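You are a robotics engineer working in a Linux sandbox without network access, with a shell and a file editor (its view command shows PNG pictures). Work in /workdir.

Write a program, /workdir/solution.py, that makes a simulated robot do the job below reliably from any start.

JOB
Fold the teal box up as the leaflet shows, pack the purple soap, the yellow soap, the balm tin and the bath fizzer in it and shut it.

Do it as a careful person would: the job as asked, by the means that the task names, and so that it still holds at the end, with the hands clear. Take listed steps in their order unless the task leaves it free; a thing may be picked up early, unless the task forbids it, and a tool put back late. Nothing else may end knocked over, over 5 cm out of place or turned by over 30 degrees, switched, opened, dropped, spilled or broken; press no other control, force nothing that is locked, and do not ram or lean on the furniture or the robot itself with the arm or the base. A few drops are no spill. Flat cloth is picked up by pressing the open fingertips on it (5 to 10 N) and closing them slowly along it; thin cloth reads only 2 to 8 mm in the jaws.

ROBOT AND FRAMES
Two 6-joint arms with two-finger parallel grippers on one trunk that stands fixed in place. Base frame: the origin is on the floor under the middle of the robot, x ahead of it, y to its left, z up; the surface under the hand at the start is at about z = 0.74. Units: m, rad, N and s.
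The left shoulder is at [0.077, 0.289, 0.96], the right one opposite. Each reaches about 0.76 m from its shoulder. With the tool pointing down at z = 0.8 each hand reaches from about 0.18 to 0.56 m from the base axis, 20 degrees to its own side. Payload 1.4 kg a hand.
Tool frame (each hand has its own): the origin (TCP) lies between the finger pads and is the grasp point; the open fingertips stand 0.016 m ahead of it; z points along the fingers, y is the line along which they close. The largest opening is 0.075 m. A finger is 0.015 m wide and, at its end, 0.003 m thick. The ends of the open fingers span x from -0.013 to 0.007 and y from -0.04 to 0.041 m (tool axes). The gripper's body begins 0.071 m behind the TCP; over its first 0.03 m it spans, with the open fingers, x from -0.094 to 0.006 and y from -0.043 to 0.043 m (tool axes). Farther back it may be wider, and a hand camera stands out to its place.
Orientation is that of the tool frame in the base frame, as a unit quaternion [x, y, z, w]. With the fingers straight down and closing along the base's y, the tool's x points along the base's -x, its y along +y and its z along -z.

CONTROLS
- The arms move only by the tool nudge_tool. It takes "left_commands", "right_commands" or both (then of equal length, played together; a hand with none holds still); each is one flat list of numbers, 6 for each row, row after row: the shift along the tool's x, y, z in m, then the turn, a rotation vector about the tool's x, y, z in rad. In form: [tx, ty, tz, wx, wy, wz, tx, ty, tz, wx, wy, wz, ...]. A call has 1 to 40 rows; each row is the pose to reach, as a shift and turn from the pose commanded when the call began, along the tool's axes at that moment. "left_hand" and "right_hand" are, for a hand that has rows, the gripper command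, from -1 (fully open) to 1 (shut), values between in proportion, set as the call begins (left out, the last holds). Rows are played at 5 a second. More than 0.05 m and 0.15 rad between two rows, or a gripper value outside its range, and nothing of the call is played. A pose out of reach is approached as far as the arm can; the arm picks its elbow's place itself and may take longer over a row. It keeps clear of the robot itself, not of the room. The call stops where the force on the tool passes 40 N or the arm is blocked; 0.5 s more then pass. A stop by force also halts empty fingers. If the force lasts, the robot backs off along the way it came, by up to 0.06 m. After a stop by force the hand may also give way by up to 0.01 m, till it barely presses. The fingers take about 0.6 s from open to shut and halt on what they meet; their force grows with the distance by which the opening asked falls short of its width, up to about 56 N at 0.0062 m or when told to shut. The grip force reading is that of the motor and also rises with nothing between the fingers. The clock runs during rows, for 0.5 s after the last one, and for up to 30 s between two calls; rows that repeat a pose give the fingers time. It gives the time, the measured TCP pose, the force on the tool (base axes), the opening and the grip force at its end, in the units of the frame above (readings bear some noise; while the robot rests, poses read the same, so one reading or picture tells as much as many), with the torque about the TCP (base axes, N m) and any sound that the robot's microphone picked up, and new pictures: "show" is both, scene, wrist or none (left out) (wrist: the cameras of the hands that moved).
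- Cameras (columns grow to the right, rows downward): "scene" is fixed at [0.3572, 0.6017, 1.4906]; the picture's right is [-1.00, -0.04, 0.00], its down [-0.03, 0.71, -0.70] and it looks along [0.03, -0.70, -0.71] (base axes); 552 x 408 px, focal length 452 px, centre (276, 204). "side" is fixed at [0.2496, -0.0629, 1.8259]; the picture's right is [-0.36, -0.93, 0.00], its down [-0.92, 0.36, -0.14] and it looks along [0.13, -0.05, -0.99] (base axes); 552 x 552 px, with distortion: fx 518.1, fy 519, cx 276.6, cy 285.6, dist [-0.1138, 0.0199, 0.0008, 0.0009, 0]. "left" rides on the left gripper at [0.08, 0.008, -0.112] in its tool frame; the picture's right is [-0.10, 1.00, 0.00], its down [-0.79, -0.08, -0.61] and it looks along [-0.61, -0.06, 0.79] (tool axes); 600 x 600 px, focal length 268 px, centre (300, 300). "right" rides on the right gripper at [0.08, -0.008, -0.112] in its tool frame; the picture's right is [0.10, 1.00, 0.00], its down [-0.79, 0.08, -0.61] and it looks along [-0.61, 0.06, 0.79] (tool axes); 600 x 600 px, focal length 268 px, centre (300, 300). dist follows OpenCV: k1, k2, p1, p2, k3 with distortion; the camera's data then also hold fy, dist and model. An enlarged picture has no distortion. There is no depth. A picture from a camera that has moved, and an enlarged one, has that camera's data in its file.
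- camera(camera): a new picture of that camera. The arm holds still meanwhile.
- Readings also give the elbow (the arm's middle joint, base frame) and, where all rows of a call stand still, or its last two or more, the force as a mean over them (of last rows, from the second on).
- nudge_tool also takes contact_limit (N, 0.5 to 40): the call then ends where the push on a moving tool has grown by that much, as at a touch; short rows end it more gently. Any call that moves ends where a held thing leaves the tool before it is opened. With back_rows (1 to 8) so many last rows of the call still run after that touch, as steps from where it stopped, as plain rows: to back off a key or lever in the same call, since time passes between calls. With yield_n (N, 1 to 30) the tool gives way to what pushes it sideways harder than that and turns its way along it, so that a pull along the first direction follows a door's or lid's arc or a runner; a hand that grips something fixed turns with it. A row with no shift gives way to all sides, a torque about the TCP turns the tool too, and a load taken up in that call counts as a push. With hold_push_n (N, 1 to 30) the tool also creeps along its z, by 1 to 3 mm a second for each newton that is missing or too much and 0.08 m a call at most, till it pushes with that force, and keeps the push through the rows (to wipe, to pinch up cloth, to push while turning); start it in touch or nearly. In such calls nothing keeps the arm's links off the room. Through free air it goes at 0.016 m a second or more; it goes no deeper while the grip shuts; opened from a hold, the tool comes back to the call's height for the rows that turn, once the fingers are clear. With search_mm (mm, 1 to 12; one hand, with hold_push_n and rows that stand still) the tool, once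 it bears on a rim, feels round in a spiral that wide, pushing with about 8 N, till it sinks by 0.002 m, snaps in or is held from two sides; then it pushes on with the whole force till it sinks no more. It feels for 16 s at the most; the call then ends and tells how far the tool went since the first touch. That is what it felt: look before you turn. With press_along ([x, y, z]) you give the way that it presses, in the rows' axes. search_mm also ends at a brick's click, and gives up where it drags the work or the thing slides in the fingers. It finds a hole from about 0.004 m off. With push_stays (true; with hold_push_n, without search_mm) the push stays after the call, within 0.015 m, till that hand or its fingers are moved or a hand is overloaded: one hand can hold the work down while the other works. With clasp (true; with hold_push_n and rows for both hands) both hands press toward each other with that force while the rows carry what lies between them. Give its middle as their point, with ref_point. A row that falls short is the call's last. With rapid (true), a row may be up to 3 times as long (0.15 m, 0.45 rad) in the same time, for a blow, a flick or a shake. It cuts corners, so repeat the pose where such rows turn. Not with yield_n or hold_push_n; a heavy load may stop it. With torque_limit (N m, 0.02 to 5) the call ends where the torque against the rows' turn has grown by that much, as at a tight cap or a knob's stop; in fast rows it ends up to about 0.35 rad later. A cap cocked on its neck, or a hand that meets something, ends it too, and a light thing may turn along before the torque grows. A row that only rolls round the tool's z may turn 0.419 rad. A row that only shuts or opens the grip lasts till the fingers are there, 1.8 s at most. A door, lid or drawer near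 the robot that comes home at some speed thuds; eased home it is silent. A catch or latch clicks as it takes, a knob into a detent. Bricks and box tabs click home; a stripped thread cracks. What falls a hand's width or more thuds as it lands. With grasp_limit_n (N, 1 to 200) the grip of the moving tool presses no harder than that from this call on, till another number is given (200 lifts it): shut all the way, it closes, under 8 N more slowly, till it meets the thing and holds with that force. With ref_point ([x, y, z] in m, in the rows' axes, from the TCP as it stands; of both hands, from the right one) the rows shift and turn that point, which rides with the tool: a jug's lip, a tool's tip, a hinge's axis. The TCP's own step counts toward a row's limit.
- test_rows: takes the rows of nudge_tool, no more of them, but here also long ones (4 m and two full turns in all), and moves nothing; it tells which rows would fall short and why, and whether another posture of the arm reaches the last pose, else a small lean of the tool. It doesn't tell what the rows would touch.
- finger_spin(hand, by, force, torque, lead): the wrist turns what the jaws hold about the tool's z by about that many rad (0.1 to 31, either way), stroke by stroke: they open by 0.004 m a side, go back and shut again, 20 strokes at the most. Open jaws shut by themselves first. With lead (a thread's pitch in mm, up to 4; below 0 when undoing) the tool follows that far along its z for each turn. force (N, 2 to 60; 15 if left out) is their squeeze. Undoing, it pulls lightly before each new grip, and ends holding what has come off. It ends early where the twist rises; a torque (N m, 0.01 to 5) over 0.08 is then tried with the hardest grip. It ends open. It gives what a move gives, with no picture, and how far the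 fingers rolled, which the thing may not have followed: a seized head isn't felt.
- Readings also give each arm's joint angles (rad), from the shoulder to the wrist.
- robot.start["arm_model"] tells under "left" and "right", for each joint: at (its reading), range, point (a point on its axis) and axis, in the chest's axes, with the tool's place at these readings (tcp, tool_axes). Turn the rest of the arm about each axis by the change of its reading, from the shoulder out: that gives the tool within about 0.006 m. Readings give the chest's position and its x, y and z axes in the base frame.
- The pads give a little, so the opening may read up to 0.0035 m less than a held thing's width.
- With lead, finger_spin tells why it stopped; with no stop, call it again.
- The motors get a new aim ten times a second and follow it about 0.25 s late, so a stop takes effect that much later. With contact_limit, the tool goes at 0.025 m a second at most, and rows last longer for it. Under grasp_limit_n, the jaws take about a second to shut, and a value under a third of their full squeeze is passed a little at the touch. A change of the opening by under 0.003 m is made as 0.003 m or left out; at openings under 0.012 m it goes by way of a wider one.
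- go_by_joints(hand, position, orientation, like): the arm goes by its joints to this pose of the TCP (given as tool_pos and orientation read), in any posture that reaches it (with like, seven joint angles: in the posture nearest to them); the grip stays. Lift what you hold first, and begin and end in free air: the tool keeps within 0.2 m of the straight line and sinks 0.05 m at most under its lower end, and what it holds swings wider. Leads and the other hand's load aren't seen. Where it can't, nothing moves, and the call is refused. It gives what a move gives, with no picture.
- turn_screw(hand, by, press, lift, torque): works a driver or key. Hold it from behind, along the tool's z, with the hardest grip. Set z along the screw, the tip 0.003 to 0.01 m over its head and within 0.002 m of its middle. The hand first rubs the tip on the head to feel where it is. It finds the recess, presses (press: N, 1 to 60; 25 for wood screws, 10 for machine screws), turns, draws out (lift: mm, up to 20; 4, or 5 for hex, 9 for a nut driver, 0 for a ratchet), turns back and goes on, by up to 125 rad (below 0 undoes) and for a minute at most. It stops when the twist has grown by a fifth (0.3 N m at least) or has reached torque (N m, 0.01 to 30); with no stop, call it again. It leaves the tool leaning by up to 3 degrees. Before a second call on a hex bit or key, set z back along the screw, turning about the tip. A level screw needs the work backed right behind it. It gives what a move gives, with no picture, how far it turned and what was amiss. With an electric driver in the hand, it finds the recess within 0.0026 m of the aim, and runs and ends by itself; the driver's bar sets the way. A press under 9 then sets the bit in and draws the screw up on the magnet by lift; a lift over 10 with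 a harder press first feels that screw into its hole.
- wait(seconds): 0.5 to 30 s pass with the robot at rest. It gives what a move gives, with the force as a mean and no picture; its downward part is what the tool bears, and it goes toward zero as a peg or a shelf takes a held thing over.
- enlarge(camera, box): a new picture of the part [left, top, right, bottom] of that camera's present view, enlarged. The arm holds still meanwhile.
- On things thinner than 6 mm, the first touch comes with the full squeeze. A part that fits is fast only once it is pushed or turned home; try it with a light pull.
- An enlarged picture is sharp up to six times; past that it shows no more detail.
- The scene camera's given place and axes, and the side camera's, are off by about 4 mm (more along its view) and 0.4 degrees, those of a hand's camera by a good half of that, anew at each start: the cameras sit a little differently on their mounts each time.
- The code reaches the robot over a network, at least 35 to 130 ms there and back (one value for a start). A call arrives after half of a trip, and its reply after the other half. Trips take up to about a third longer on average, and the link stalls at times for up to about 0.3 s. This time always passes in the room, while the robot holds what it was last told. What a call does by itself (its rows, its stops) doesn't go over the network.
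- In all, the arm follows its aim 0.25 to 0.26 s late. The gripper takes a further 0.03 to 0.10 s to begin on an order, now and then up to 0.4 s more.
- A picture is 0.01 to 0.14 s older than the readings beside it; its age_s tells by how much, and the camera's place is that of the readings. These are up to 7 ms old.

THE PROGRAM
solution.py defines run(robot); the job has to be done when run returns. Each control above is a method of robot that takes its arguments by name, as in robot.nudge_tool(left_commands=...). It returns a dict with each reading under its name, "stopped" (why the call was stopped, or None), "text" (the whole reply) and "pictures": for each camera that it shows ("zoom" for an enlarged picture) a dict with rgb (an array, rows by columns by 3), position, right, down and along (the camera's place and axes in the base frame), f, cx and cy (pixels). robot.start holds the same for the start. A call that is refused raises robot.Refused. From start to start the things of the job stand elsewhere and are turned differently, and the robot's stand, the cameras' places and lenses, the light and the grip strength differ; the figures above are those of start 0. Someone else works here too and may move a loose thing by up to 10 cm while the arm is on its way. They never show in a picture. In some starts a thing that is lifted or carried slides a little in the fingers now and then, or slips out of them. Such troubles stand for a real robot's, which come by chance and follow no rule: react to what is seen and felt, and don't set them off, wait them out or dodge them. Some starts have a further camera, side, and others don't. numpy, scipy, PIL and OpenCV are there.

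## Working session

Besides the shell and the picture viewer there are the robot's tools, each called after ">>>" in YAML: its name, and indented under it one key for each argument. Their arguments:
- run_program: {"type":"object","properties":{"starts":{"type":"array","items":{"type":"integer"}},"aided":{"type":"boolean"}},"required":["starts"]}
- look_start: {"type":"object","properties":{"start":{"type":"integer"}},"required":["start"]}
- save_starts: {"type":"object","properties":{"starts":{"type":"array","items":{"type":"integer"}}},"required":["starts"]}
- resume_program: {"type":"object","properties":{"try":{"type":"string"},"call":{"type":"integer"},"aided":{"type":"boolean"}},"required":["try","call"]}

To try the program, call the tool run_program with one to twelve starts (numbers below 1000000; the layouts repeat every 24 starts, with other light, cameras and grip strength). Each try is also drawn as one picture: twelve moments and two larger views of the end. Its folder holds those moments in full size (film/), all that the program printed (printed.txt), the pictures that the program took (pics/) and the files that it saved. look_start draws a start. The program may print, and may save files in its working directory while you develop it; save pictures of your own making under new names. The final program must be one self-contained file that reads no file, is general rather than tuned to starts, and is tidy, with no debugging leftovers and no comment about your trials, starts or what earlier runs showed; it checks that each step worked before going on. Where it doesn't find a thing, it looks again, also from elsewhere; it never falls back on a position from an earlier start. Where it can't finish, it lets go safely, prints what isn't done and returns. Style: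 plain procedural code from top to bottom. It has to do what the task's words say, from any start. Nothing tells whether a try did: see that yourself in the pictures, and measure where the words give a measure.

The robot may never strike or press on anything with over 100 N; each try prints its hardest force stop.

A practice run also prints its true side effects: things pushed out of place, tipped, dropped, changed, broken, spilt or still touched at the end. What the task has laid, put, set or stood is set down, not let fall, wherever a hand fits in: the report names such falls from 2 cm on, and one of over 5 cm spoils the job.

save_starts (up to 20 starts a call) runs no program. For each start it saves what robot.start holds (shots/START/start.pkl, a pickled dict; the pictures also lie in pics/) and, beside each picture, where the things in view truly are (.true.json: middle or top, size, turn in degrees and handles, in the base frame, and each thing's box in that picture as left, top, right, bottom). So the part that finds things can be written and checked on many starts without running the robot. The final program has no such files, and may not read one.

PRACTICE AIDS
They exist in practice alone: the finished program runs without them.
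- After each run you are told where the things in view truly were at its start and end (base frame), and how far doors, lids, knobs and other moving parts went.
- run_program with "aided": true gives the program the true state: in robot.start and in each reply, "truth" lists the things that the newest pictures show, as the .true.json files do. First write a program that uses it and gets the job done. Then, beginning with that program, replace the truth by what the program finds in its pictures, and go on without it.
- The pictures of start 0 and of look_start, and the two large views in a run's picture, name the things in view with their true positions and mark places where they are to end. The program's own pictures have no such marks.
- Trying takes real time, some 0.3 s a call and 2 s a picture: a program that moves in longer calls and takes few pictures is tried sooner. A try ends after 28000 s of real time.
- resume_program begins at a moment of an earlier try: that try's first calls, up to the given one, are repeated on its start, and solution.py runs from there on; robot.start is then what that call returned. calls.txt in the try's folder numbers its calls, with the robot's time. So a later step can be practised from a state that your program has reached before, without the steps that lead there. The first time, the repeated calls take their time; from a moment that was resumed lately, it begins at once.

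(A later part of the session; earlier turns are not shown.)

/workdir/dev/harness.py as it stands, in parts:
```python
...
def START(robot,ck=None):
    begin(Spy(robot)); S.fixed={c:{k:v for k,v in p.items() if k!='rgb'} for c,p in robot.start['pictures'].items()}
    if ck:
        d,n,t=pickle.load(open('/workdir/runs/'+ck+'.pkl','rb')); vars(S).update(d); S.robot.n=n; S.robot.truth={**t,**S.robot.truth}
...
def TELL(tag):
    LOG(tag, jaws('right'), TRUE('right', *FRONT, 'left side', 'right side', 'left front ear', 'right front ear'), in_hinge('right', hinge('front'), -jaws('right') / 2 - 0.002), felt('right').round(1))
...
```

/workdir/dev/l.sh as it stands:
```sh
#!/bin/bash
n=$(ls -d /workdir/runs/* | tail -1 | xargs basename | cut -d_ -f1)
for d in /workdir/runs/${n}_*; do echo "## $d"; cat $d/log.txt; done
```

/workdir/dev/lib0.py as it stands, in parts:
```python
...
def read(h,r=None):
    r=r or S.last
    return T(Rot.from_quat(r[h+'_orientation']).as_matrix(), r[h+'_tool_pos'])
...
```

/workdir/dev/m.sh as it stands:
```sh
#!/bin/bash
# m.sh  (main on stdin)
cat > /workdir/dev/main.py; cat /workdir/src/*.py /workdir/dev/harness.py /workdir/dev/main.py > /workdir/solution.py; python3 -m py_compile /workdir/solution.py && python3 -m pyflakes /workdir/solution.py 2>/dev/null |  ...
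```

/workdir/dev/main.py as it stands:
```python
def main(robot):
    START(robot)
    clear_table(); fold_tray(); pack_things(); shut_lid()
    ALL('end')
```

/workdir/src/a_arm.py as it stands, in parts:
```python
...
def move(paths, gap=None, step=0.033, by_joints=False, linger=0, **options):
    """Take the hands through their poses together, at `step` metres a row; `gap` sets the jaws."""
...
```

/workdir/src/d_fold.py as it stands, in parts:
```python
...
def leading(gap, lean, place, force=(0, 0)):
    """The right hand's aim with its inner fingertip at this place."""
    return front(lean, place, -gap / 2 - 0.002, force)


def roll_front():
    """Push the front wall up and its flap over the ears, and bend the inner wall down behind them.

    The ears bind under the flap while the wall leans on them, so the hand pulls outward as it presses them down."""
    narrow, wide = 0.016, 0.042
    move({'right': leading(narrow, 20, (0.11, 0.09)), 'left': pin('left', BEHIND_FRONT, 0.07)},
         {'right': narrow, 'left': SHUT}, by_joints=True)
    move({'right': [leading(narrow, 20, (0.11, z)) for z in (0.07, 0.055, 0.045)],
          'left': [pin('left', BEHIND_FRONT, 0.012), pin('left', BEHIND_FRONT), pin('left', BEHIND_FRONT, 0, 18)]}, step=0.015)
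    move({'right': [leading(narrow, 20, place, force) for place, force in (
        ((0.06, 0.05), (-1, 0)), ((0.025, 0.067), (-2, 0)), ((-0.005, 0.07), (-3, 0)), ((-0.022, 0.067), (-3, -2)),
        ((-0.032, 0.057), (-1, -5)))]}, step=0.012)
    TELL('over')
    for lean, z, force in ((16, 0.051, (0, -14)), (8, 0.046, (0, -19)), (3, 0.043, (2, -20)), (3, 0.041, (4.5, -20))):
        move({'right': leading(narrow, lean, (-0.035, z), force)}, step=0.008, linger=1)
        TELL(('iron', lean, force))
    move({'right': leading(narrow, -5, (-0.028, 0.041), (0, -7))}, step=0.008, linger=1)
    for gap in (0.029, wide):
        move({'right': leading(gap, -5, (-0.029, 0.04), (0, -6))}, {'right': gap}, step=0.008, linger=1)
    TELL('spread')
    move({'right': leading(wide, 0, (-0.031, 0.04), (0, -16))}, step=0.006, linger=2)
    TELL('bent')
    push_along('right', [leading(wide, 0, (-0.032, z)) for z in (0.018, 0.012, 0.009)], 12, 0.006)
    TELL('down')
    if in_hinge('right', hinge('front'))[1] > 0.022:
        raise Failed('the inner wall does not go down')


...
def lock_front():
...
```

```bash
cd /workdir && cat src/b_see.py src/bb_things.py
```

```text
# ---------------------------------------------------------------- the box as a model
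# Box frame: origin in the middle of the base, on the card's middle plane; x toward the lid, y to the left.

HALF = 0.00135  # half the card's thickness


def mirrored(points):
    return points + [(x, -y) for x, y in points[::-1]]


def panel(parent, point, axis, corners):
    """A panel of the flat blank (given in mm) with points along the edges of both its faces."""
    p = np.array(corners) / 1000
    if np.sum(p[:, 0] * np.roll(p[:, 1], -1) - p[:, 1] * np.roll(p[:, 0], -1)) < 0:
        p = p[::-1]
    rim, along = [], []
    for a, b in zip(p, np.roll(p, -1, 0)):
        length = np.linalg.norm(b - a)
        count = max(1, round(length / 0.005))
        for z in (HALF, -HALF):
            rim += [[*(a + (b - a) * (i + 0.5) / count), z] for i in range(count)]
            along += [[*((b - a) / length), 0]] * count
    grid = np.mgrid[-0.17:0.3:0.014, -0.133:0.135:0.014].reshape(2, -1).T
    face = [[*g, 0] for g in grid if cv2.pointPolygonTest(np.float32(p * 1000), tuple(g * 1000), False) > 0]
    return SimpleNamespace(parent=parent, point=np.array([*point, 0]) / 1000, axis=np.array([*axis, 0.0]),
                           corners=p, rim=np.array(rim), along=np.array(along), face=np.array(face).reshape(-1, 3))


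def blank():
    panels = {
        'base': panel(None, (0, 0), (1, 0), mirrored([(-76.5, 91.5), (76.5, 91.5)])),
        'front': panel('base', (-76.5, 0), (0, 1), mirrored([(-119.5, 92.5), (-76.5, 92.5)])),
        'top': panel('front', (-119.5, 0), (0, 1), mirrored([(-126.5, 92.5), (-119.5, 92.5)])),
        'inner': panel('top', (-126.5, 0), (0, 1), mirrored(
            [(-167.5, 33), (-170.3, 33), (-170.3, 67), (-167.5, 67), (-167.5, 85.5), (-126.5, 88.5)])),
        'back': panel('base', (76.5, 0), (0, -1), mirrored([(76.5, 91.5), (120.5, 91.5)])),
        'lid': panel('back', (120.5, 0), (0, -1), mirrored([(120.5, 88), (263.5, 88)])),
        'tuck': panel('lid', (263.5, 0), (0, -1), mirrored([(263.5, 82), (298.6, 70.5)]))}
    wall = [(-74.4, 91.5), (74.4, 91.5), (74.4, 134.4), (-74.4, 134.4)]
    ear = [(73.3, 95), (124, 95), (124, 123), (105, 132.8), (73.3, 132.8)]
    wing = [(126.5, 88), (127.5, 94), (132, 101), (142.5, 109), (164, 122), (243.6, 122), (257, 88)]
    for h, s in SIGN.items():
        panels[h + ' side'] = panel('base', (0, 91.5 * s), (s, 0), [(x, s * y) for x, y in wall])
        panels[h + ' front ear'] = panel(h + ' side', (-73.3, 0), (0, 1), [(-x, s * y) for x, y in ear])
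        panels[h + ' back ear'] = panel(h + ' side', (73.3, 0), (0, -1), [(x, s * y) for x, y in ear])
        panels[h + ' wing'] = panel('lid', (0, 88 * s), (s, 0), [(x, s * y) for x, y in wing])
    return panels


PANELS = blank()


def box_frame(place=None):
    x, y, yaw = S.place if place is None else place
    return pose(turn([0, 0, yaw]), [x, y, TABLE + HALF])


def panel_poses(place, folds):
    poses = {'base': box_frame(place)}
    for name, p in PANELS.items():
        if p.parent:
            R = turn(p.axis * np.radians(folds.get(name, 0)))
            poses[name] = poses[p.parent] @ pose(R, p.point - R @ p.point)
    return poses


# ---------------------------------------------------------------- pictures

GRIPPER = np.s_[380:, 105:525]  # the part of a hand camera's picture that shows the gripper's body


def make_view(h, picture):
    """A hand camera's picture, colour-balanced on the card and sorted into card, background and the rest."""
    rgb = cv2.GaussianBlur(picture['rgb'].astype(np.float32), (0, 0), 0.7)
    total = rgb.sum(2) + 12
    card = ((rgb[..., 1] - rgb[..., 0]) / total > 0.12) & ((rgb[..., 2] - rgb[..., 0]) / total > 0.08)
    if h not in S.balance and card.sum() > 3000:
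        S.balance[h] = np.float32([40, 80, 74] / np.median(rgb[card], 0))
    rgb *= S.balance.get(h, 1)
    red, green, blue = cv2.split(rgb)
    total = red + green + blue + 12
    teal = np.minimum(green - red, 1.3 * (blue - red)) / total
    clear = (teal < 0.03) & ((((red - blue) / total > 0.125) & (total > 100)) | (total > 260))
    clear[GRIPPER] = False
    given = pose(np.c_[picture['right'], picture['down'], picture['along']], picture['position'])
    return SimpleNamespace(hand=h, rgb=rgb, red=red, teal=teal, clear=np.float32(clear),
                           vote=np.float32(teal > 0.1) - clear, f=picture['f'],
                           centre=np.array([picture['cx'], picture['cy']]), q=link_joints(h),
                           mount=np.linalg.inv(reading(h)) @ given, error=np.zeros(6))


def take_views(hands=HANDS):
    return [make_view(h, S.robot.camera(camera=h)['pictures'][h]) for h in hands]


def camera_pose(view, calibration=None):
    c = S.calibration[view.hand] if calibration is None else calibration
    return nudged(true_pose(view.hand, view.q, c) @ pose(turn(c[12:]), c[9:12]) @ view.mount, view.error)


def nudged(C, e):
    return pose(turn(e[3:]) @ C[:3, :3], C[:3, 3] + e[:3])


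def project(view, C, points):
    d = (points - C[:3, 3]) @ C[:3, :3]
    return d[..., :2] / np.maximum(d[..., 2:], 0.001) * view.f + view.centre


def lookup(image, uv):
    u, v = np.float32(uv[..., 0] - 0.5), np.float32(uv[..., 1] - 0.5)
    return cv2.remap(image, u, v, cv2.INTER_LINEAR, borderMode=cv2.BORDER_CONSTANT)


def in_front(corners, near=0.02):
    """The part of a polygon, in camera axes, that lies in front of the camera."""
    if corners[:, 2].min() >= near:
        return corners
    kept = []
    for a, b in zip(corners, np.roll(corners, -1, 0)):
        if a[2] >= near:
            kept.append(a)
        if (a[2] >= near) != (b[2] >= near):
            kept.append(a + (b - a) * (near - a[2]) / (b[2] - a[2]))
    return np.array(kept)


def silhouette(view, C, poses):
    mask = np.zeros(view.red.shape, np.uint8)
    inverse = np.linalg.inv(C)
    for name, M in poses.items():
        A = inverse @ M
        for z in (HALF, -HALF):
            d = in_front(PANELS[name].corners @ A[:3, :2].T + z * A[:3, 2] + A[:3, 3])
            if len(d) > 2:
                uv = d[:, :2] / d[:, 2:] * view.f + view.centre - 0.5
                cv2.fillPoly(mask, [np.int32(np.round(uv * 16))], 1, shift=4)
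    return mask


def find_edges(view, C, poses, reach):
    """For points on the model's outline: their panel, their place on it, the edge seen near by, its normal."""
    names = list(poses)
    which = np.concatenate([[i] * len(PANELS[n].rim) for i, n in enumerate(names)])
    local = np.concatenate([PANELS[n].rim for n in names])
    points = np.concatenate([apply(poses[n], PANELS[n].rim) for n in names])
    twins = np.concatenate([apply(poses[n], PANELS[n].rim * [1, 1, -1]) for n in names])
    along = np.concatenate([PANELS[n].along @ poses[n][:3, :3].T for n in names])
    uv = project(view, C, points)
    t = project(view, C, points + 0.001 * along) - uv
    normal = np.c_[t[:, 1], -t[:, 0]] / (np.linalg.norm(t, axis=1, keepdims=True) + 1e-12)
    mask = silhouette(view, C, poses)
    size = np.array(mask.shape[::-1])

    def covered(distance):
        q = np.clip(uv + distance * normal, 0, size - 1).astype(int)
        return mask[q[:, 1], q[:, 0]] > 0

    normal[covered(2) & ~covered(-2)] *= -1
    keep = covered(-2) & ~covered(2) & ~covered(5) & ~covered(8) & (uv > 4).all(1) & (uv < size - 4).all(1)
    keep &= ((points - C[:3, 3]) @ C[:3, 2] > 0.03) & (((project(view, C, twins) - uv) * normal).sum(1) <= 0)
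    which, local, uv, normal = which[keep], local[keep], uv[keep], normal[keep]
    if not keep.any():
        return which, local, uv, normal
    s = np.arange(-reach - 9, reach + 5)
    line = uv[:, None] + s[None, :, None] * normal[:, None]
    teal, clear, red = (lookup(image, line) for image in (view.teal, view.clear, view.red))
    k = np.arange(9, len(s) - 4)
    good = (np.max([teal[:, k - d] for d in (2, 3, 5, 7, 9)], 0) > 0.1) & (clear[:, k - 3] < 0.5)
    good &= (clear[:, k + 3] > 0.5) & (clear[:, k + 4] > 0.5)
    rise = np.pad(red[:, 2:] - red[:, :-2], ((0, 0), (1, 1)))
    score = good * rise[:, k] * np.exp(-0.5 * (s[k] / (reach + 1)) ** 2)
    row, best = np.arange(len(uv)), k[score.argmax(1)]
    a, b, c = rise[row, best - 1], rise[row, best], rise[row, best + 1]
    offset = s[best] + np.clip(0.5 * (a - c) / np.minimum(a - 2 * b + c, -1e-3), -1, 1)
    found = score.max(1) > 5
    return which[found], local[found], (uv + offset[:, None] * normal)[found], normal[found]


def pose_stack(state, hinges):
    folds = {**S.folds, **dict(zip(hinges, np.degrees(state[3:])))}
    return panel_poses(state[:3], folds)


def fit(views, hinges=(), spread=(0.01, 0.01, 0.06), calibrate=None, reaches=(20, 14, 9, 6, 4, 3)):
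    """Fit the box's place, the given hinges and, if a prior is given, the arms' calibration to the outline."""
    n = 3 + len(hinges)
    x = np.concatenate([S.place, np.radians([S.folds[k] for k in hinges]), *S.calibration.values(),
                        np.zeros(6 * len(views))])
    sigma = np.concatenate([spread, np.full(len(hinges), 0.15), *[calibrate or [1e-7] * 15] * 2,
                            ([0.0012] * 3 + [0.004] * 3) * len(views)])
    start = x.copy()
    for view in views:
        view.error = np.zeros(6)
    for reach in reaches:
        poses = pose_stack(x[:n], hinges)
        edges = [find_edges(view, camera_pose(view), poses, reach) for view in views]
        for _ in range(2):
            stacks = [np.array(list(pose_stack(x[:n] + d, hinges).values())) for d in [0, *1e-5 * np.eye(n)]]
            H, g = np.diag(sigma ** -2.0), (x - start) / sigma ** 2
            for i, (view, (which, local, uv, normal)) in enumerate(zip(views, edges)):
                C = camera_pose(view)
                points = [np.einsum('nij,nj->ni', A[which, :3, :3], local) + A[which, :3, 3] for A in stacks]
                cameras = [nudged(C, d) for d in 1e-5 * np.eye(6)]
                columns = [*range(n), *range(n + 30 + 6 * i, n + 36 + 6 * i)]
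                if calibrate:
                    cameras += [camera_pose(view, S.calibration[view.hand] + d) for d in 1e-5 * np.eye(15)]
                    columns += list(n + 15 * HANDS.index(view.hand) + np.arange(15))
                seen = [project(view, C, p) for p in points] + [project(view, D, points[0]) for D in cameras]
                misses = ((np.array(seen) - uv) * normal).sum(2)
                J, scale = (misses[1:] - misses[0]).T / 1e-5, max(0.7, reach / 4)
                weight = 1 / (scale ** 2 + misses[0] ** 2)
                H[np.ix_(columns, columns)] += J.T @ (J * weight[:, None])
                g[columns] += J.T @ (weight * misses[0])
                view.matches = int(np.sum(np.abs(misses[0]) < 1))
            x = x - np.linalg.solve(H, g)
            S.calibration = {h: x[n + 15 * i:n + 15 * i + 15] for i, h in enumerate(HANDS)}
            for i, view in enumerate(views):
                view.error = x[n + 30 + 6 * i:n + 36 + 6 * i]
    S.place = x[:3]
    S.folds.update(zip(hinges, np.degrees(x[3:n])))


def agreement(views):
    """The share of the model's silhouette, as far as it isn't hidden, in which card is seen."""
    poses = panel_poses(S.place, S.folds)
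    inside = [cv2.erode(silhouette(v, camera_pose(v), poses), np.ones((11, 11), np.uint8)) > 0 for v in views]
    votes = np.concatenate([cv2.medianBlur(np.uint8(v.vote + 1), 15)[mask] - 1.0 for v, mask in zip(views, inside)])
    return np.sum(votes > 0) / (np.sum(votes != 0) + 1)


def search_place(views, reach, swing):
    """Coarse search for the box's place round the one last known."""
    poses = panel_poses((0, 0, 0), S.folds)
    points = np.concatenate([apply(poses[n], PANELS[n].face) for n in PANELS])
    for step in (0.02, 0.006):
        shifts = np.mgrid[-reach:reach + 1e-6:step, -reach:reach + 1e-6:step].reshape(2, -1).T + S.place[:2]
        best = []
        for yaw in S.place[2] + np.arange(-swing, swing + 1e-6, 5 * step):
            trial = points @ turn([0, 0, yaw]).T + np.c_[shifts, np.zeros(len(shifts))][:, None]
            score = sum(lookup(v.vote, project(v, camera_pose(v), trial)).sum(1) for v in views)
            best.append((score.max(), *shifts[score.argmax()], yaw))
        S.place = np.array(max(best)[1:])
        reach, swing = 0.024, 0.12


def cover(views, folds):
    """The pixels of card, less those of background, within the silhouette of the box folded like this."""
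    poses = panel_poses(S.place, folds)
    return sum(np.sum(v.vote[silhouette(v, camera_pose(v), poses) > 0]) for v in views)


def search_folds(views, hinges):
    """Coarse search for the angles of these hinges, leaning to the expected ones."""
    expected = dict(S.folds)
    for name in list(hinges) * min(2, len(hinges)):
        S.folds[name] = max([expected[name], *range(0, 121, 6)],
                            key=lambda angle: cover(views, {**S.folds, name: angle}) - 1.5 * abs(angle - expected[name]))


def mask_things(view):
    """Take the things to pack and the inside of the tray out of a view, so that they aren't mistaken for the table."""
    shapes = [(THINGS[name].seen * [1.3, 1.4, 1]) @ turn([0, 0, yaw]).T + [x, y, TABLE]
              for name, (x, y, yaw) in S.things.items()]
    if S.folds['inner'] > 45:
        shapes.append(apply(box_frame(), outline(0.14, 0.17, 0.005, (0.022,))))
    inverse = np.linalg.inv(camera_pose(view))
    for points in shapes:
        d = in_front(apply(inverse, np.r_[points, points - [0, 0, 0.02]]))
        if len(d) > 2:
            hull = cv2.convexHull(np.int32(d[:, :2] / d[:, 2:] * view.f + view.centre))
            cv2.fillConvexPoly(view.clear, hull, 0)
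    view.vote = np.float32(view.teal > 0.1) - view.clear


def locate(views, hinges=()):
    """Update the box's place and these hinges from the views; False if the model doesn't match them."""
    place, folds = S.place, dict(S.folds)
    for view in views:
        mask_things(view)
    for reach, swing in ((0, 0), (0.06, 0.3), (0.16, 0.8)):
        S.place, S.folds = place, dict(folds)
        if reach:
            search_place(views, reach, swing)
        fit(views, reaches=(20, 14, 9))
        search_folds(views, hinges)
        fit(views, hinges, reaches=(14, 9, 6, 4, 3))
        if agreement(views) > 0.95 and sum(v.matches for v in views) > 60:
            return True
    S.place, S.folds = place, folds
    return False


def mount_error(views):
    """How far the camera is from its given place on the hand, judged by where it shows the open fingertips."""
    view = views[0]
    finger = np.mean([v.vote != 0 for v in views], 0) < 0.4
    tips = []
    for u, v in project(view, view.mount, np.array([[0.006, 0.039, 0.016], [0.006, -0.039, 0.016]])).astype(int):
        rows, columns = np.nonzero(finger[v - 12:v + 25, u - 15:u + 15])
        if len(rows) < 60:
            return np.zeros(3)
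        tips.append([u - 14.5 + np.average(columns, weights=np.clip(rows[30] + 1 - rows, 0, None)),
                     v - 11.5 + rows[:30].mean()])
    rays = np.c_[(tips - view.centre) / view.f, [1, 1]] @ view.mount[:3, :3].T
    rays /= rays[:, 2:]
    seen = view.mount[:3, 3] + rays.mean(0) * 0.078 / (rays[0, 1] - rays[1, 1])
    return np.clip([0.0046, -0.0002, 0.0113] - seen, -0.007, 0.007)


def calibrate(views):
    """Find the flat blank and, with it as the target, each arm's joint, base and camera errors."""
    S.place, S.folds = np.array([0.4, 0.0, 0.0]), {name: 0.0 for name in PANELS}
    S.calibration = {h: np.zeros(15) for h in HANDS}
    for h in HANDS:
        S.calibration[h][9:12] = mount_error([v for v in views if v.hand == h])
    search_place(views[:4], 0.2, 1.2)
    prior = [0.03] * 6 + [0.006] * 3 + [0.001] * 3 + [0.004] * 3
    fit(views, spread=(0.03, 0.03, 0.2), calibrate=prior, reaches=(45, 35, 25, 18, 12, 8, 5, 4, 3))
    return all(agreement([v]) > 0.9 for v in views) and np.median([v.matches for v in views]) > 60


# ---------------------------------------------------------------- the things to pack, in pictures

def outline(length, width, radius, heights):
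    """Points round a thing with rounded corners, at these heights above its foot."""
    points = []
    for angle in np.arange(7.5, 360, 15):
        way = np.array(cos_sin(angle))
        points += [[*(np.sign(way) * [length / 2 - radius, width / 2 - radius] + radius * way), z] for z in heights]
    return np.array(points)


THINGS = {
    'purple soap': SimpleNamespace(width=0.042, long=True, seen=outline(0.0635, 0.0395, 0.004, (0.002, 0.021))),
    'yellow soap': SimpleNamespace(width=0.042, long=True, seen=outline(0.0635, 0.0395, 0.004, (0.002, 0.021))),
    'balm tin': SimpleNamespace(width=0.043, long=False, seen=outline(0.043, 0.043, 0.0215, (0.02,))),
    'bath fizzer': SimpleNamespace(width=0.046, long=False, seen=outline(0.045, 0.045, 0.0225, (0.002, 0.023)))}
WAYS = np.array(cos_sin(np.arange(0, 360, 15)))


def colour_masks(view):
    """Where each thing's colour is in a view, and where there is bare table or card."""
    logs = np.log(view.rgb + 4)
    red, blue = logs[..., 0] - logs[..., 1], logs[..., 2] - logs[..., 1]
    green = view.rgb[..., 1]
    wood = (red > 0.1) & (red < 0.33) & (blue < -0.28) & (blue > -0.65) & (green > 30)
    card = view.teal > 0.08
    light = np.float32(wood * green + card * 1.3 * green)
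    light = (cv2.blur(light, (91, 91)) + 1) / (cv2.blur(np.float32(wood | card), (91, 91)) + 0.01)
    return {'purple soap': (blue > 0.1) & (red > 0.08),
            'yellow soap': (blue < -0.78) & (green > 0.5 * light),
            'balm tin': (blue > -0.27) & (np.abs(red - 0.04) < 0.13) & (green > light),
            'bath fizzer': (red > 0.25) & (blue > -0.22) & (blue < 0.1) & (green > 0.4 * light),
            'wood': wood, 'ground': wood | card}


def on_level(view, C, uv, z):
    """The point at this height that a pixel shows."""
    ray = C[:3, :3] @ [*(uv - view.centre) / view.f, 1]
    return C[:3, 3] + ray * (z - C[2, 3]) / min(ray[2], -0.01)


def fit_thing(view, C, name, hull):
    """The place (x, y, yaw) at which the thing has this outline in the view, and the misfit in metres."""
    start = on_level(view, C, hull.mean(0), TABLE + 0.015)
    scale = (start - C[:3, 3]) @ C[:3, 2] / view.f
    target = (hull @ WAYS).max(0)

    def misses(x):
        points = THINGS[name].seen @ turn([0, 0, x[2]]).T + [x[0], x[1], TABLE]
        return scale * ((project(view, C, points) @ WAYS).max(0) - target)

    x = min(([*start[:2], yaw] for yaw in np.arange(0, 3.1, 0.26)), key=lambda x: np.std(misses(x)))
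    for _ in range(4):
        J = np.array([(misses(x + d) - misses(x)) / 1e-4 for d in 1e-4 * np.eye(3)]).T
        x = x - np.linalg.solve(J.T @ J + 1e-5 * np.eye(3), J.T @ misses(x))
    return x, np.sqrt(np.mean(misses(x) ** 2)), scale


def spot_things(views):
    """The best sighting of each thing that lies in full view on the table or the card."""
    best = {}
    for view in views:
        C, masks = camera_pose(view), colour_masks(view)
        for name in THINGS:
            mask = cv2.morphologyEx(np.uint8(masks[name]), cv2.MORPH_CLOSE, np.ones((5, 5), np.uint8))
            for contour in cv2.findContours(mask, cv2.RETR_EXTERNAL, cv2.CHAIN_APPROX_SIMPLE)[0]:
                hull = cv2.convexHull(contour)
                if not 100 < cv2.contourArea(hull) < 30000 or hull.min() < 2 or hull.max() > len(mask) - 3:
                    continue
                hull = hull[:, 0] + 0.5
                place, misfit, scale = fit_thing(view, C, name, hull)
                ring = hull[(hull @ WAYS).argmax(0)] + WAYS.T * 0.007 / scale
                free = lookup(np.float32(masks['ground']), ring[None]).mean()
                doubt = misfit + 2 * scale + 0.008 * (1 - free)
                if misfit < 0.0023 and free > 0.75 and 0.1 < place[0] < 0.8 and doubt < best.get(name, [1])[0]:
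                    best[name] = doubt, place
    return {name: place for name, (_, place) in best.items()}
```

```bash
cd /workdir && ls runs | tail -12; for s in 0 3 4 7; do echo "## $s"; grep -A22 "checkpoint crease_top" runs/080_start$s/log.txt | cut -c1-200; done
```

```text
072_start0
073_start1
074_start1
075_start1
076_start1
077_start1
078_start1
079_start1
080_start0
080_start3
080_start4
080_start7
## 0
425 == checkpoint crease_top call 278
427 found [ 0.3816 -0.0578  1.6045] {'front': 23, 'top': 20, 'inner': 4}
437 over 0.016 fw=92.2 wt=43.0 iw=17.6 ls=78.8 rs=79.7 lfe=99.7 rfe=101.1 [-0.0319  0.0595] [-0.  1. -6.]
439 ('iron', 16, (0, -14)) 0.016 fw=92.0 wt=45.7 iw=26.6 ls=79.9 rs=79.9 lfe=100.0 rfe=100.7 [-0.0334  0.053 ] [  0.3  -0.  -15.7]
441 ('iron', 8, (0, -19)) 0.015 fw=91.8 wt=49.4 iw=31.1 ls=81.0 rs=80.9 lfe=100.1 rfe=101.3 [-0.0342  0.0487] [  0.5  -0.6 -21. ]
443 ('iron', 3, (2, -20)) 0.015 fw=91.2 wt=64.1 iw=28.2 ls=84.5 rs=84.6 lfe=100.2 rfe=101.8 [-0.0331  0.0438] [  0.5  -2.7 -21. ]
444 ('iron', 3, (4.5, -20)) 0.015 fw=82.4 wt=88.5 iw=26.6 ls=89.9 rs=89.9 lfe=89.1 rfe=89.1 [-0.0268  0.0379] [  0.3  -4.7 -19.4]
449 spread 0.042 fw=82.3 wt=83.6 iw=27.7 ls=88.5 rs=88.7 lfe=88.9 rfe=89.7 [-0.0323  0.0364] [ 0.  -1.3 -4.1]
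451 bent 0.042 fw=87.8 wt=90.3 iw=56.0 ls=89.3 rs=89.2 lfe=89.4 rfe=89.5 [-0.0286  0.013 ] [-0.3 -2.4 -3.8]
454 down 0.042 fw=87.9 wt=92.5 iw=53.8 ls=89.2 rs=89.2 lfe=89.4 rfe=89.4 [-0.0292  0.0123] [ 0.4 -1.4 -4.1]
456 pinched 0.009 fw=89.9 wt=70.9 iw=109.3 ls=88.2 rs=88.1 lfe=89.6 rfe=89.6 [-0.0104  0.0102] [ 0.5 -1.4 -3.7]
460 ('seat', 10, 11.1) 0.009 fw=89.8 wt=74.1 iw=106.1 ls=88.3 rs=88.3 lfe=89.6 rfe=89.6 [-0.0102  0.0093] [ 0.5 -0.2 -9.8]
460 !! heard: click, click
461 ('seat', 15, 11.6) 0.009 fw=89.6 wt=80.8 iw=99.7 ls=88.6 rs=88.6 lfe=89.6 rfe=89.6 [-0.0108  0.0074] [  0.4  -0.5 -13.8]
462 ('seat', 19, 12.5) 0.009 fw=89.5 wt=80.8 iw=99.6 ls=88.6 rs=88.6 lfe=89.6 rfe=89.6 [-0.0103  0.0046] [  0.2  -0.7 -16.5]
466 free 0.022 fw=89.4 wt=80.2 iw=98.7 ls=88.6 rs=88.6 lfe=89.5 rfe=89.5 [-0.0164  0.0547] [ 0.  -0.3  0.5]
473 pressed 0.0 fw=89.4 wt=86.1 iw=93.0 ls=88.8 rs=88.8 lfe=89.5 rfe=89.5 [-0.0069  0.0406] [  0.3  -0.6 -22.4]
478 found [ 0.3762 -0.058   1.5947] {'front': 89}
478 == checkpoint lock_front call 325
479 found [ 0.3761 -0.0579  1.5945] {}
490 gripped yellow soap [ 0.3862 -0.3722 -0.0008] 0 180 181 0.042
495 down yellow soap 0.042 [ 0.3306 -0.0777  0.7542] [ 0.4 -0.6  1.4]
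499 lies yellow soap 0.002
## 3
448 == checkpoint crease_top call 290
450 found [ 0.3813 -0.0596  1.6025] {'front': 19, 'top': 19, 'inner': 6}
460 over 0.016 fw=92.1 wt=41.8 iw=25.3 ls=78.9 rs=79.4 lfe=99.5 rfe=100.5 [-0.0319  0.0585] [-0.2  0.9 -5.8]
462 ('iron', 16, (0, -14)) 0.016 fw=92.0 wt=45.3 iw=26.9 ls=79.9 rs=79.9 lfe=99.9 rfe=100.4 [-0.0318  0.0547] [ -0.2   0.6 -16.2]
464 ('iron', 8, (0, -19)) 0.016 fw=91.8 wt=48.9 iw=31.8 ls=81.0 rs=80.9 lfe=100.1 rfe=101.0 [-0.0327  0.0503] [ -0.1   0.1 -21.4]
466 ('iron', 3, (2, -20)) 0.016 fw=91.2 wt=63.3 iw=28.9 ls=84.4 rs=84.4 lfe=100.1 rfe=101.2 [-0.0313  0.0455] [ -0.1  -1.9 -21.7]
467 ('iron', 3, (4.5, -20)) 0.015 fw=84.1 wt=89.3 iw=28.5 ls=89.8 rs=89.7 lfe=89.2 rfe=89.2 [-0.0261  0.0391] [ -0.4  -4.2 -19.5]
472 spread 0.042 fw=80.8 wt=81.6 iw=28.7 ls=88.2 rs=88.2 lfe=88.7 rfe=88.7 [-0.0352  0.0386] [ 0.  -1.6 -4.8]
474 bent 0.042 fw=78.2 wt=81.8 iw=27.6 ls=88.2 rs=88.2 lfe=88.5 rfe=88.5 [-0.033   0.0396] [  0.1  -1.6 -15.8]
477 down 0.042 fw=87.1 wt=85.8 iw=57.8 ls=89.1 rs=89.1 lfe=89.3 rfe=89.3 [-0.0323  0.0058] [ 0.7 -2.8 -0. ]
480 pinched 0.008 fw=89.9 wt=70.8 iw=109.5 ls=88.2 rs=88.2 lfe=89.6 rfe=89.6 [-0.0077  0.0062] [ 0.3 -1.5 -0.7]
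483 ('seat', 10, 11.2) 0.009 fw=89.9 wt=72.4 iw=107.8 ls=88.2 rs=88.2 lfe=89.6 rfe=89.6 [-0.008   0.0046] [-0.  -0.3 -9.1]
485 ('seat', 15, 11.6) 0.009 fw=89.7 wt=75.8 iw=104.5 ls=88.4 rs=88.4 lfe=89.6 rfe=89.6 [-0.0081  0.0035] [ -0.2  -0.4 -13.6]
486 ('seat', 19, 12.8) 0.009 fw=89.6 wt=80.0 iw=100.5 ls=88.5 rs=88.5 lfe=89.6 rfe=89.6 [-0.008   0.0015] [ -0.4  -0.5 -16.4]
486 !! heard: click, click
490 free 0.022 fw=89.4 wt=79.4 iw=99.5 ls=88.6 rs=88.6 lfe=89.5 rfe=89.5 [-0.0144  0.0561] [ 0.1 -0.2 -0.4]
497 pressed 0.0 fw=89.7 wt=89.9 iw=89.1 ls=89.1 rs=89.1 lfe=89.6 rfe=89.6 [-0.0054  0.0422] [ -0.4  -0.2 -22.8]
502 found [ 0.3767 -0.0621  1.5971] {'front': 90}
502 == checkpoint lock_front call 337
503 found [ 0.3768 -0.062   1.5974] {}
514 gripped bath fizzer [ 0.2787 -0.3687  0.0943] 0 163 182 0.045
520 down bath fizzer 0.045 [ 0.3303 -0.0816  0.7556] [ 0.4 -0.8  1. ]
524 lies bath fizzer 0.003
## 4
431 == checkpoint crease_top call 282
433 found [ 0.3758 -0.0566  1.5939] {'front': 25, 'top': 20, 'inner': 2}
443 over 0.016 fw=92.1 wt=44.4 iw=15.6 ls=79.0 rs=79.6 lfe=99.8 rfe=100.8 [-0.0328  0.0608] [-0.1  0.9 -6.8]
445 ('iron', 16, (0, -14)) 0.016 fw=92.0 wt=46.5 iw=25.3 ls=80.0 rs=80.0 lfe=99.9 rfe=100.6 [-0.0341  0.0548] [ -0.3  -0.2 -16.4]
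447 ('iron', 8, (0, -19)) 0.016 fw=91.8 wt=50.8 iw=29.3 ls=81.2 rs=81.2 lfe=100.2 rfe=101.3 [-0.0351  0.0506] [ -0.3  -1.  -21.7]
449 ('iron', 3, (2, -20)) 0.016 fw=91.1 wt=66.7 iw=26.2 ls=85.1 rs=85.2 lfe=100.3 rfe=102.0 [-0.0342  0.0458] [ -0.4  -3.2 -21.7]
450 ('iron', 3, (4.5, -20)) 0.015 fw=85.5 wt=91.7 iw=27.8 ls=89.7 rs=90.8 lfe=89.3 rfe=89.7 [-0.0299  0.0392] [ -0.3  -5.4 -19.6]
455 spread 0.042 fw=45.1 wt=51.2 iw=12.8 ls=80.9 rs=79.8 lfe=84.8 rfe=88.3 [-0.0176  0.0319] [-0.7  1.1 -2.3]
457 bent 0.042 fw=41.2 wt=49.0 iw=12.7 ls=80.9 rs=79.8 lfe=84.8 rfe=88.3 [-0.0106  0.0035] [-0.2  0.4  0.3]
461 down 0.042 fw=72.8 wt=48.8 iw=12.7 ls=80.4 rs=79.8 lfe=85.6 rfe=88.3 [-0.0341  0.0101] [ 0.7  1.2 -1.6]
463 pinched 0.002 fw=91.0 wt=4.2 iw=1.5 ls=80.0 rs=79.6 lfe=93.1 rfe=93.0 [-0.0072  0.0127] [ 0.3  2.7 -3.1]
466 ('seat', 10, 12.5) 0.003 fw=89.6 wt=3.9 iw=2.3 ls=80.0 rs=79.6 lfe=89.5 rfe=89.5 [-0.0064  0.0122] [-0.8  0.2 -9.3]
468 ('seat', 15, 12.6) 0.003 fw=89.3 wt=3.9 iw=2.4 ls=80.0 rs=79.6 lfe=89.4 rfe=89.5 [-0.0058  0.0119] [ -0.9  -0.1 -14.1]
469 ('seat', 19, 13.1) 0.003 fw=89.1 wt=3.9 iw=2.4 ls=80.0 rs=79.6 lfe=89.4 rfe=89.5 [-0.0053  0.0116] [ -0.9  -0.2 -17.9]
473 free 0.022 fw=67.7 wt=22.2 iw=7.4 ls=80.0 rs=79.6 lfe=84.8 rfe=89.5 [-0.0106  0.0532] [0.2 0.8 0.9]
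480 pressed 0.002 fw=-0.1 wt=79.2 iw=19.7 ls=79.6 rs=79.6 lfe=84.8 rfe=89.5 [0.0334 0.0125] [-2.4  4.7 -9.2]
482 !!FAILED lock_front [] the tabs did not click home
487 !!LOOK True 0.972 [119, 135] call 332
487 found [ 0.3777 -0.0663  1.6029] {'front': 65, 'top': 24, 'inner': 120}
497 over 0.016 fw=26.5 wt=34.9 iw=9.9 ls=79.6 rs=79.6 lfe=84.5 rfe=89.2 [-0.0294  0.0439] [ 0.2 -0.4  1.4]
499 ('iron', 16, (0, -14)) 0.016 fw=9.9 wt=30.6 iw=9.8 ls=79.6 rs=79.6 lfe=84.5 rfe=89.2 [-0.016   0.0178] [ 0.  -0.9  0. ]
501 ('iron', 8, (0, -19)) 0.016 fw=-0.0 wt=27.4 iw=9.8 ls=79.6 rs=79.6 lfe=84.5 rfe=89.2 [-0.0141  0.0062] [-0.  -0.4 -1.3]
503 ('iron', 3, (2, -20)) 0.016 fw=-0.0 wt=19.5 iw=9.5 ls=79.6 rs=79.6 lfe=84.5 rfe=89.2 [-0.0122  0.0038] [-0.1 -1.5 -2.5]
## 7
440 == checkpoint crease_top call 274
443 found [ 0.3772 -0.0562  1.5918] {'front': 22, 'top': 16, 'inner': 4}
452 over 0.016 fw=92.1 wt=45.0 iw=16.6 ls=79.2 rs=80.2 lfe=99.8 rfe=101.5 [-0.0322  0.0597] [ 0.2  1.1 -6.7]
455 ('iron', 16, (0, -14)) 0.016 fw=92.0 wt=48.2 iw=23.8 ls=80.3 rs=80.3 lfe=100.1 rfe=100.9 [-0.0333  0.0538] [  0.8   0.2 -16.8]
457 ('iron', 8, (0, -19)) 0.016 fw=91.8 wt=52.3 iw=28.2 ls=81.5 rs=81.4 lfe=100.3 rfe=101.5 [-0.0344  0.0496] [  1.1  -0.5 -21.8]
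459 ('iron', 3, (2, -20)) 0.016 fw=91.0 wt=69.2 iw=23.4 ls=85.5 rs=85.6 lfe=100.4 rfe=102.0 [-0.0335  0.0447] [  1.   -2.7 -21.4]
460 ('iron', 3, (4.5, -20)) 0.015 fw=86.6 wt=94.3 iw=25.1 ls=90.3 rs=91.0 lfe=89.4 rfe=91.4 [-0.0301  0.0378] [  1.   -5.1 -19.3]
465 spread 0.042 fw=82.4 wt=87.3 iw=25.1 ls=89.3 rs=89.4 lfe=89.0 rfe=89.6 [-0.035   0.0364] [ 0.4 -1.6 -4.1]
467 bent 0.042 fw=88.2 wt=97.0 iw=51.8 ls=90.0 rs=90.0 lfe=89.5 rfe=89.5 [-0.0281  0.0129] [-0.4 -2.4 -3.4]
470 down 0.042 fw=88.2 wt=97.2 iw=51.3 ls=90.0 rs=90.0 lfe=89.5 rfe=89.5 [-0.0298  0.0111] [ 0.9 -2.  -4.5]
473 pinched 0.009 fw=89.9 wt=71.1 iw=109.1 ls=88.2 rs=88.2 lfe=89.6 rfe=89.6 [-0.0102  0.0095] [ 0.7 -1.8 -4.2]
476 ('seat', 10, 45.0) 0.009 fw=89.9 wt=71.1 iw=109.1 ls=88.2 rs=88.2 lfe=89.6 rfe=89.6 [-0.0112  0.0088] [  0.8  -0.4 -10.1]
478 ('seat', 15, 13.4) 0.009 fw=89.6 wt=79.0 iw=101.4 ls=88.5 rs=88.5 lfe=89.6 rfe=89.6 [-0.0112  0.0073] [  0.6  -0.6 -14.2]
478 !! heard: click, click
480 ('seat', 19, 11.2) 0.009 fw=89.5 wt=80.9 iw=99.6 ls=88.6 rs=88.6 lfe=89.5 rfe=89.5 [-0.0111  0.0015] [  0.5  -1.  -15.4]
484 free 0.022 fw=89.4 wt=80.3 iw=98.6 ls=88.6 rs=88.6 lfe=89.5 rfe=89.5 [-0.0181  0.0553] [ 0.1 -0.3  0.2]
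490 pressed 0.0 fw=89.6 wt=90.4 iw=88.7 ls=89.1 rs=89.1 lfe=89.5 rfe=89.5 [-0.0085  0.0417] [  1.   -0.8 -23.1]
496 found [ 0.3719 -0.0568  1.5832] {'front': 88}
496 == checkpoint lock_front call 321
497 found [ 0.3718 -0.0567  1.5831] {}
508 gripped yellow soap [ 0.2772 -0.37    0.004 ] 0 180 181 0.042
514 down yellow soap 0.042 [ 0.3271 -0.0749  0.7567] [ 0.5 -0.6 -0.1]
518 lies yellow soap 0.004
```

```bash
cd /workdir && cat > /tmp/a.py <<'EOF'
import re
p='/workdir/src/d_fold.py'; s=open(p).read()
old=s[s.index("    move({'right': leading(narrow, -5, (-0.028, 0.041), (0, -7))}"):s.index("    move({'right': leading(wide, 0, (-0.031, 0.04), (0, -16))}")]
new='''    move({'right': leading(narrow, -6, (-0.028, 0.039), (0, -10))}, step=0.008, linger=1)
    TELL('leant')
    for gap in np.linspace(narrow, wide, 7)[1:]:
        move({'right': leading(gap, -6, (-0.03, 0.037), (0, -10))}, {'right': gap}, step=0.008)
        TELL('spread')
'''
s=s.replace(old,new); open(p,'w').write(s)
EOF
python3 /tmp/a.py; dev/m.sh <<'EOF'
def main(robot):
    START(robot,'080_start4/ck_crease_top')
    lock_front()
EOF
```

```text
(no output)
```

>>> resume_program:
  try: "080_start4"
  call: 282
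  aided: true

```text
start 4: the program ran to its end; ended at 466 s after 35 calls; force stops 0; side effects: gift box is still touched; gift box inner is still touched; picture: runs/081_start4/film.png
truly, at the start (base frame, m): teal box middle [0.456, -0.064, 0.741], turned -102.0 degrees; purple soap middle [0.367, 0.288, 0.751], turned 32.0 degrees; teal box inside top [0.458, -0.064, 0.743], turned -102.0 degrees; yellow soap middle [0.516, -0.263, 0.751], turned -139.0 degrees; balm tin middle [0.615, 0.089, 0.75], turned 100.0 degrees; bath fizzer middle [0.488, -0.423, 0.752], turned 87.0 degrees; teal box inner wall middle [0.312, -0.032, 0.741], turned to 0.0 degrees (shut 90.0, open 0.0); teal box left front ear middle [0.383, 0.068, 0.741], turned to -0.0 degrees (shut 90.0, open 0.0); teal box wall top middle [0.336, -0.037, 0.741], turned to -0.0 degrees (shut 90.0, open 0.0); teal box front wall middle [0.36, -0.042, 0.741], turned to -0.0 degrees (shut 90.0, open 0.0); teal box left side middle [0.481, 0.047, 0.741], turned to 0.0 degrees (shut 90.0, open 0.0); teal box right front ear middle [0.334, -0.152, 0.741], turned to -0.0 degrees (shut 90.0, open 0.0); teal box right side middle [0.432, -0.174, 0.741], turned to 0.0 degrees (shut 90.0, open 0.0); teal box left back ear middle [0.576, 0.026, 0.741], turned to 0.0 degrees (shut 90.0, open 0.0); teal box back wall middle [0.552, -0.085, 0.741], turned to -0.0 degrees (shut 90.0, open 0.0); teal box right back ear middle [0.527, -0.195, 0.741], turned to 0.0 degrees (shut 90.0, open 0.0)
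truly, at the end (base frame, m): teal box middle [0.372, -0.062, 0.741], turned 0.0 degrees; purple soap middle [0.302, 0.43, 0.751], turned -1.0 degrees; teal box inside top [0.372, -0.06, 0.743], turned 0.0 degrees; yellow soap middle [0.374, -0.378, 0.751], turned 178.0 degrees; balm tin middle [0.398, 0.43, 0.75], turned 145.0 degrees; bath fizzer middle [0.27, -0.372, 0.752], turned 155.0 degrees; teal box inner wall middle [0.372, -0.119, 0.768], turned to 42.7 degrees (shut 90.0, open 0.0); teal box wall top middle [0.372, -0.136, 0.784], turned to 98.6 degrees (shut 90.0, open 0.0); teal box front wall middle [0.372, -0.139, 0.763], turned to 88.1 degrees (shut 90.0, open 0.0); teal box back wall middle [0.372, 0.036, 0.742], turned to 0.0 degrees (shut 90.0, open 0.0); teal box left back ear middle [0.305, 0.015, 0.763], turned to 81.8 degrees (shut 90.0, open 0.0); teal box right front ear middle [0.436, -0.136, 0.763], turned to 89.5 degrees (shut 90.0, open 0.0); teal box left front ear middle [0.307, -0.135, 0.763], turned to 89.5 degrees (shut 90.0, open 0.0); teal box right back ear middle [0.439, 0.012, 0.763], turned to 86.5 degrees (shut 90.0, open 0.0); teal box left side middle [0.281, -0.062, 0.763], turned to 90.3 degrees (shut 90.0, open 0.0); teal box right side middle [0.463, -0.062, 0.763], turned to 90.3 degrees (shut 90.0, open 0.0)
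truly, parts that move: teal box inner wall turns from 90 (shut) to 0 (open) degrees: 0 at the start, 0 to 42.7 on the way, 42.7 at the end; teal box left front ear turns from 90 (shut) to 0 (open) degrees: -0 at the start, -3.9 to 146.8 on the way, 89.5 at the end; teal box wall top turns from 90 (shut) to 0 (open) degrees: -0 at the start, -0 to 98.6 on the way, 98.6 at the end; teal box front wall turns from 90 (shut) to 0 (open) degrees: -0 at the start, -0 to 92.1 on the way, 88.1 at the end; teal box left side turns from 90 (shut) to 0 (open) degrees: 0 at the start, 0 to 136.3 on the way, 90.3 at the end; teal box right front ear turns from 90 (shut) to 0 (open) degrees: -0 at the start, -0.9 to 154.8 on the way, 89.5 at the end; teal box right side turns from 90 (shut) to 0 (open) degrees: 0 at the start, 0 to 134.6 on the way, 90.3 at the end; teal box left back ear turns from 90 (shut) to 0 (open) degrees: 0 at the start, -3.9 to 142.3 on the way, 81.8 at the end
```

```bash
cd /workdir && dev/l.sh | cut -c1-170
```

```text
## /workdir/runs/081_start4
433 found [ 0.3756 -0.0566  1.5939] {'front': 25, 'top': 20, 'inner': 2}
443 over 0.016 fw=92.1 wt=44.8 iw=15.5 ls=79.1 rs=79.6 lfe=99.9 rfe=100.8 [-0.0327  0.0604] [-0.1  0.9 -6.4]
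445 ('iron', 16, (0, -14)) 0.016 fw=92.0 wt=46.8 iw=25.1 ls=80.1 rs=80.1 lfe=100.0 rfe=100.7 [-0.0338  0.0546] [ -0.5  -0.3 -16.1]
447 ('iron', 8, (0, -19)) 0.016 fw=91.8 wt=51.0 iw=29.3 ls=81.3 rs=81.2 lfe=100.3 rfe=101.4 [-0.035   0.0506] [ -0.3  -0.9 -21.4]
449 ('iron', 3, (2, -20)) 0.016 fw=91.1 wt=67.3 iw=25.3 ls=85.2 rs=85.3 lfe=100.3 rfe=102.0 [-0.0338  0.0458] [ -0.4  -3.1 -21.6]
450 ('iron', 3, (4.5, -20)) 0.015 fw=86.5 wt=93.3 iw=28.3 ls=90.0 rs=91.1 lfe=89.4 rfe=89.9 [-0.03    0.0387] [ -0.4  -5.4 -19.4]
453 leant 0.016 fw=87.3 wt=97.6 iw=22.1 ls=90.1 rs=90.1 lfe=89.4 rfe=89.4 [-0.0335  0.0381] [-0.1 -1.5 -9.3]
454 spread 0.02 fw=87.3 wt=97.7 iw=22.1 ls=90.1 rs=90.1 lfe=89.4 rfe=89.4 [-0.0363  0.0378] [ -0.   -1.7 -10. ]
455 spread 0.025 fw=87.3 wt=97.7 iw=22.1 ls=90.1 rs=90.1 lfe=89.4 rfe=89.4 [-0.0416  0.0375] [ 0.3 -2.4 -9.8]
457 spread 0.029 fw=87.3 wt=97.7 iw=22.1 ls=90.1 rs=90.1 lfe=89.4 rfe=89.4 [-0.0454  0.0374] [ 0.3 -3.1 -9.2]
458 spread 0.033 fw=87.3 wt=97.6 iw=22.0 ls=90.1 rs=90.1 lfe=89.4 rfe=89.4 [-0.0497  0.0377] [ 0.4 -4.  -8.9]
459 spread 0.037 fw=87.2 wt=97.6 iw=21.8 ls=90.1 rs=90.1 lfe=89.4 rfe=89.4 [-0.0537  0.0381] [ 0.6 -4.6 -8.8]
460 spread 0.042 fw=87.2 wt=97.5 iw=21.7 ls=90.1 rs=90.1 lfe=89.4 rfe=89.4 [-0.0579  0.0388] [ 0.7 -5.4 -8.5]
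462 bent 0.042 fw=87.3 wt=97.8 iw=23.7 ls=90.1 rs=90.1 lfe=89.4 rfe=89.4 [-0.057   0.0422] [  0.5  -5.9 -13.8]
466 down 0.042 fw=88.1 wt=98.6 iw=42.7 ls=90.3 rs=90.3 lfe=89.5 rfe=89.5 [-0.0542  0.039 ] [  2.4  -6.1 -22.9]
466 Traceback (most recent call last):
  File "solution.py", line 1522, in run
    try: main(robot)
         ~~~~^^^^^^^
  File "solution.py", line 1554, in main
    lock_front()
    ~~~~~~~~~~^^
  File "solution.py", line 1128, in lock_front
    roll_front()
    ~~~~~~~~~~^^
  File "solution.py", line 1100, in roll_front
    raise Failed('the inner wall does not go down')
<run_path>.Failed: the inner wall does not go down
```

```bash
cd /workdir && cat dev/geo.py; cat > /tmp/g.py <<'EOF'
import sys; sys.path.insert(0,'/workdir/dev')
exec(open('/workdir/dev/geo.py').read())
EOF
```

```text
import sys, pickle, glob
exec(''.join(open(f).read() for f in sorted(glob.glob('/workdir/src/*.py'))))
np.set_printoptions(precision=4, suppress=True, linewidth=200)
from scipy.spatial.distance import cdist
def LOG(*a): pass
def nominal(place):
    S.calibration={h:np.zeros(15) for h in HANDS}; S.place=np.array(place); S.folds={n:0.0 for n in PANELS}
def seg(a,b,r,n=6): return [(*(np.array(a)+t*(np.array(b)-np.array(a))),r) for t in np.linspace(0,1,n)]
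_HB={}
def hand_balls(M,gap=0.0):
    if gap not in _HB:
        L=[]
        for y in (-0.038,0,0.038):
            for z in (-0.076,-0.1): L+=seg((-0.089,y,z),(0.001,y,z),0.006,5)
        L+=seg((-0.044,0,-0.125),(-0.044,0,-0.2),0.034,4)
        L+=seg((0,0,-0.1),(0.08,0,-0.118),0.008,5)+[(0.085,0,-0.118,0.018)]
        for s in (1,-1):
            L+=seg((0.004,s*(gap/2+0.001),0.014),(0.002,s*(gap/2+0.022),-0.066),0.003,7)+seg((-0.003,s*(gap/2+0.001),0.014),(-0.088,s*(gap/2+0.022),-0.066),0.003,9)
            L+=seg((0.002,s*(gap/2+0.022),-0.066),(-0.088,s*(gap/2+0.022),-0.066),0.004,5)
        _HB[gap]=np.array(L)
    L=_HB[gap].copy(); L[:,:3]=apply(M,L[:,:3]); return L
def body_clear(h,M,gap=0.0):
    b=balls(h,M,gap)[15:]; d=np.maximum(0,np.c_[b[:,0]-0.14,np.abs(b[:,2]-0.89)-0.03]); return (np.linalg.norm(d,axis=1)-b[:,3]).min()
def balls(h,M,gap=0.0):
    q=ik(h,M); s=SIGN[h]; A=turn([0,0,-s*q[0]]); o=np.array([0.06,0.3*s,0.96])
    a=[q[1],q[1]+q[2]-BEND,q[1]+q[2]+q[3]]; d=[A@[np.sin(t),0,np.cos(t)] for t in a]
    p0=o+A@[0.02,0,0]; p1=p0+UPPER*d[0]; p2=p1+FORE*d[1]; p3=p2+WRIST*d[2]
    fwd=A@[-np.cos(a[2]),0,np.sin(a[2])]; lat=A@[0,1,0]
    L=seg(p0,p1,0.04)+seg(p1,p2,0.035,9)+seg(p2-0.02*lat,p2+0.02*lat,0.036,3)+seg(p3,p3+0.075*fwd,0.034,4)+seg(p2,p3+0.04*fwd,0.025,4)
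    return np.r_[np.array(L),hand_balls(M,gap)]
def clearance(ML,MR,gl=0.0,gr=0.0):
    a,b=balls('left',ML,gl),balls('right',MR,gr); D=cdist(a[:,:3],b[:,:3])-a[:,3:]-b[:,3]
    return D.min()
def wall_clear(M,gap=0.0,names=('front','inner','left side','right side','left back ear','right back ear')):
    P=panel_poses(S.place,S.folds); pts=np.concatenate([apply(P[n],PANELS[n].rim) for n in names]); b=hand_balls(M,gap)
    return (cdist(pts,b[:,:3])-b[:,3]).min()
def tray():
    S.folds.update({'front':90,'top':90,'inner':90,**{h+e:90 for h in HANDS for e in (' side',' front ear',' back ear')}})
```

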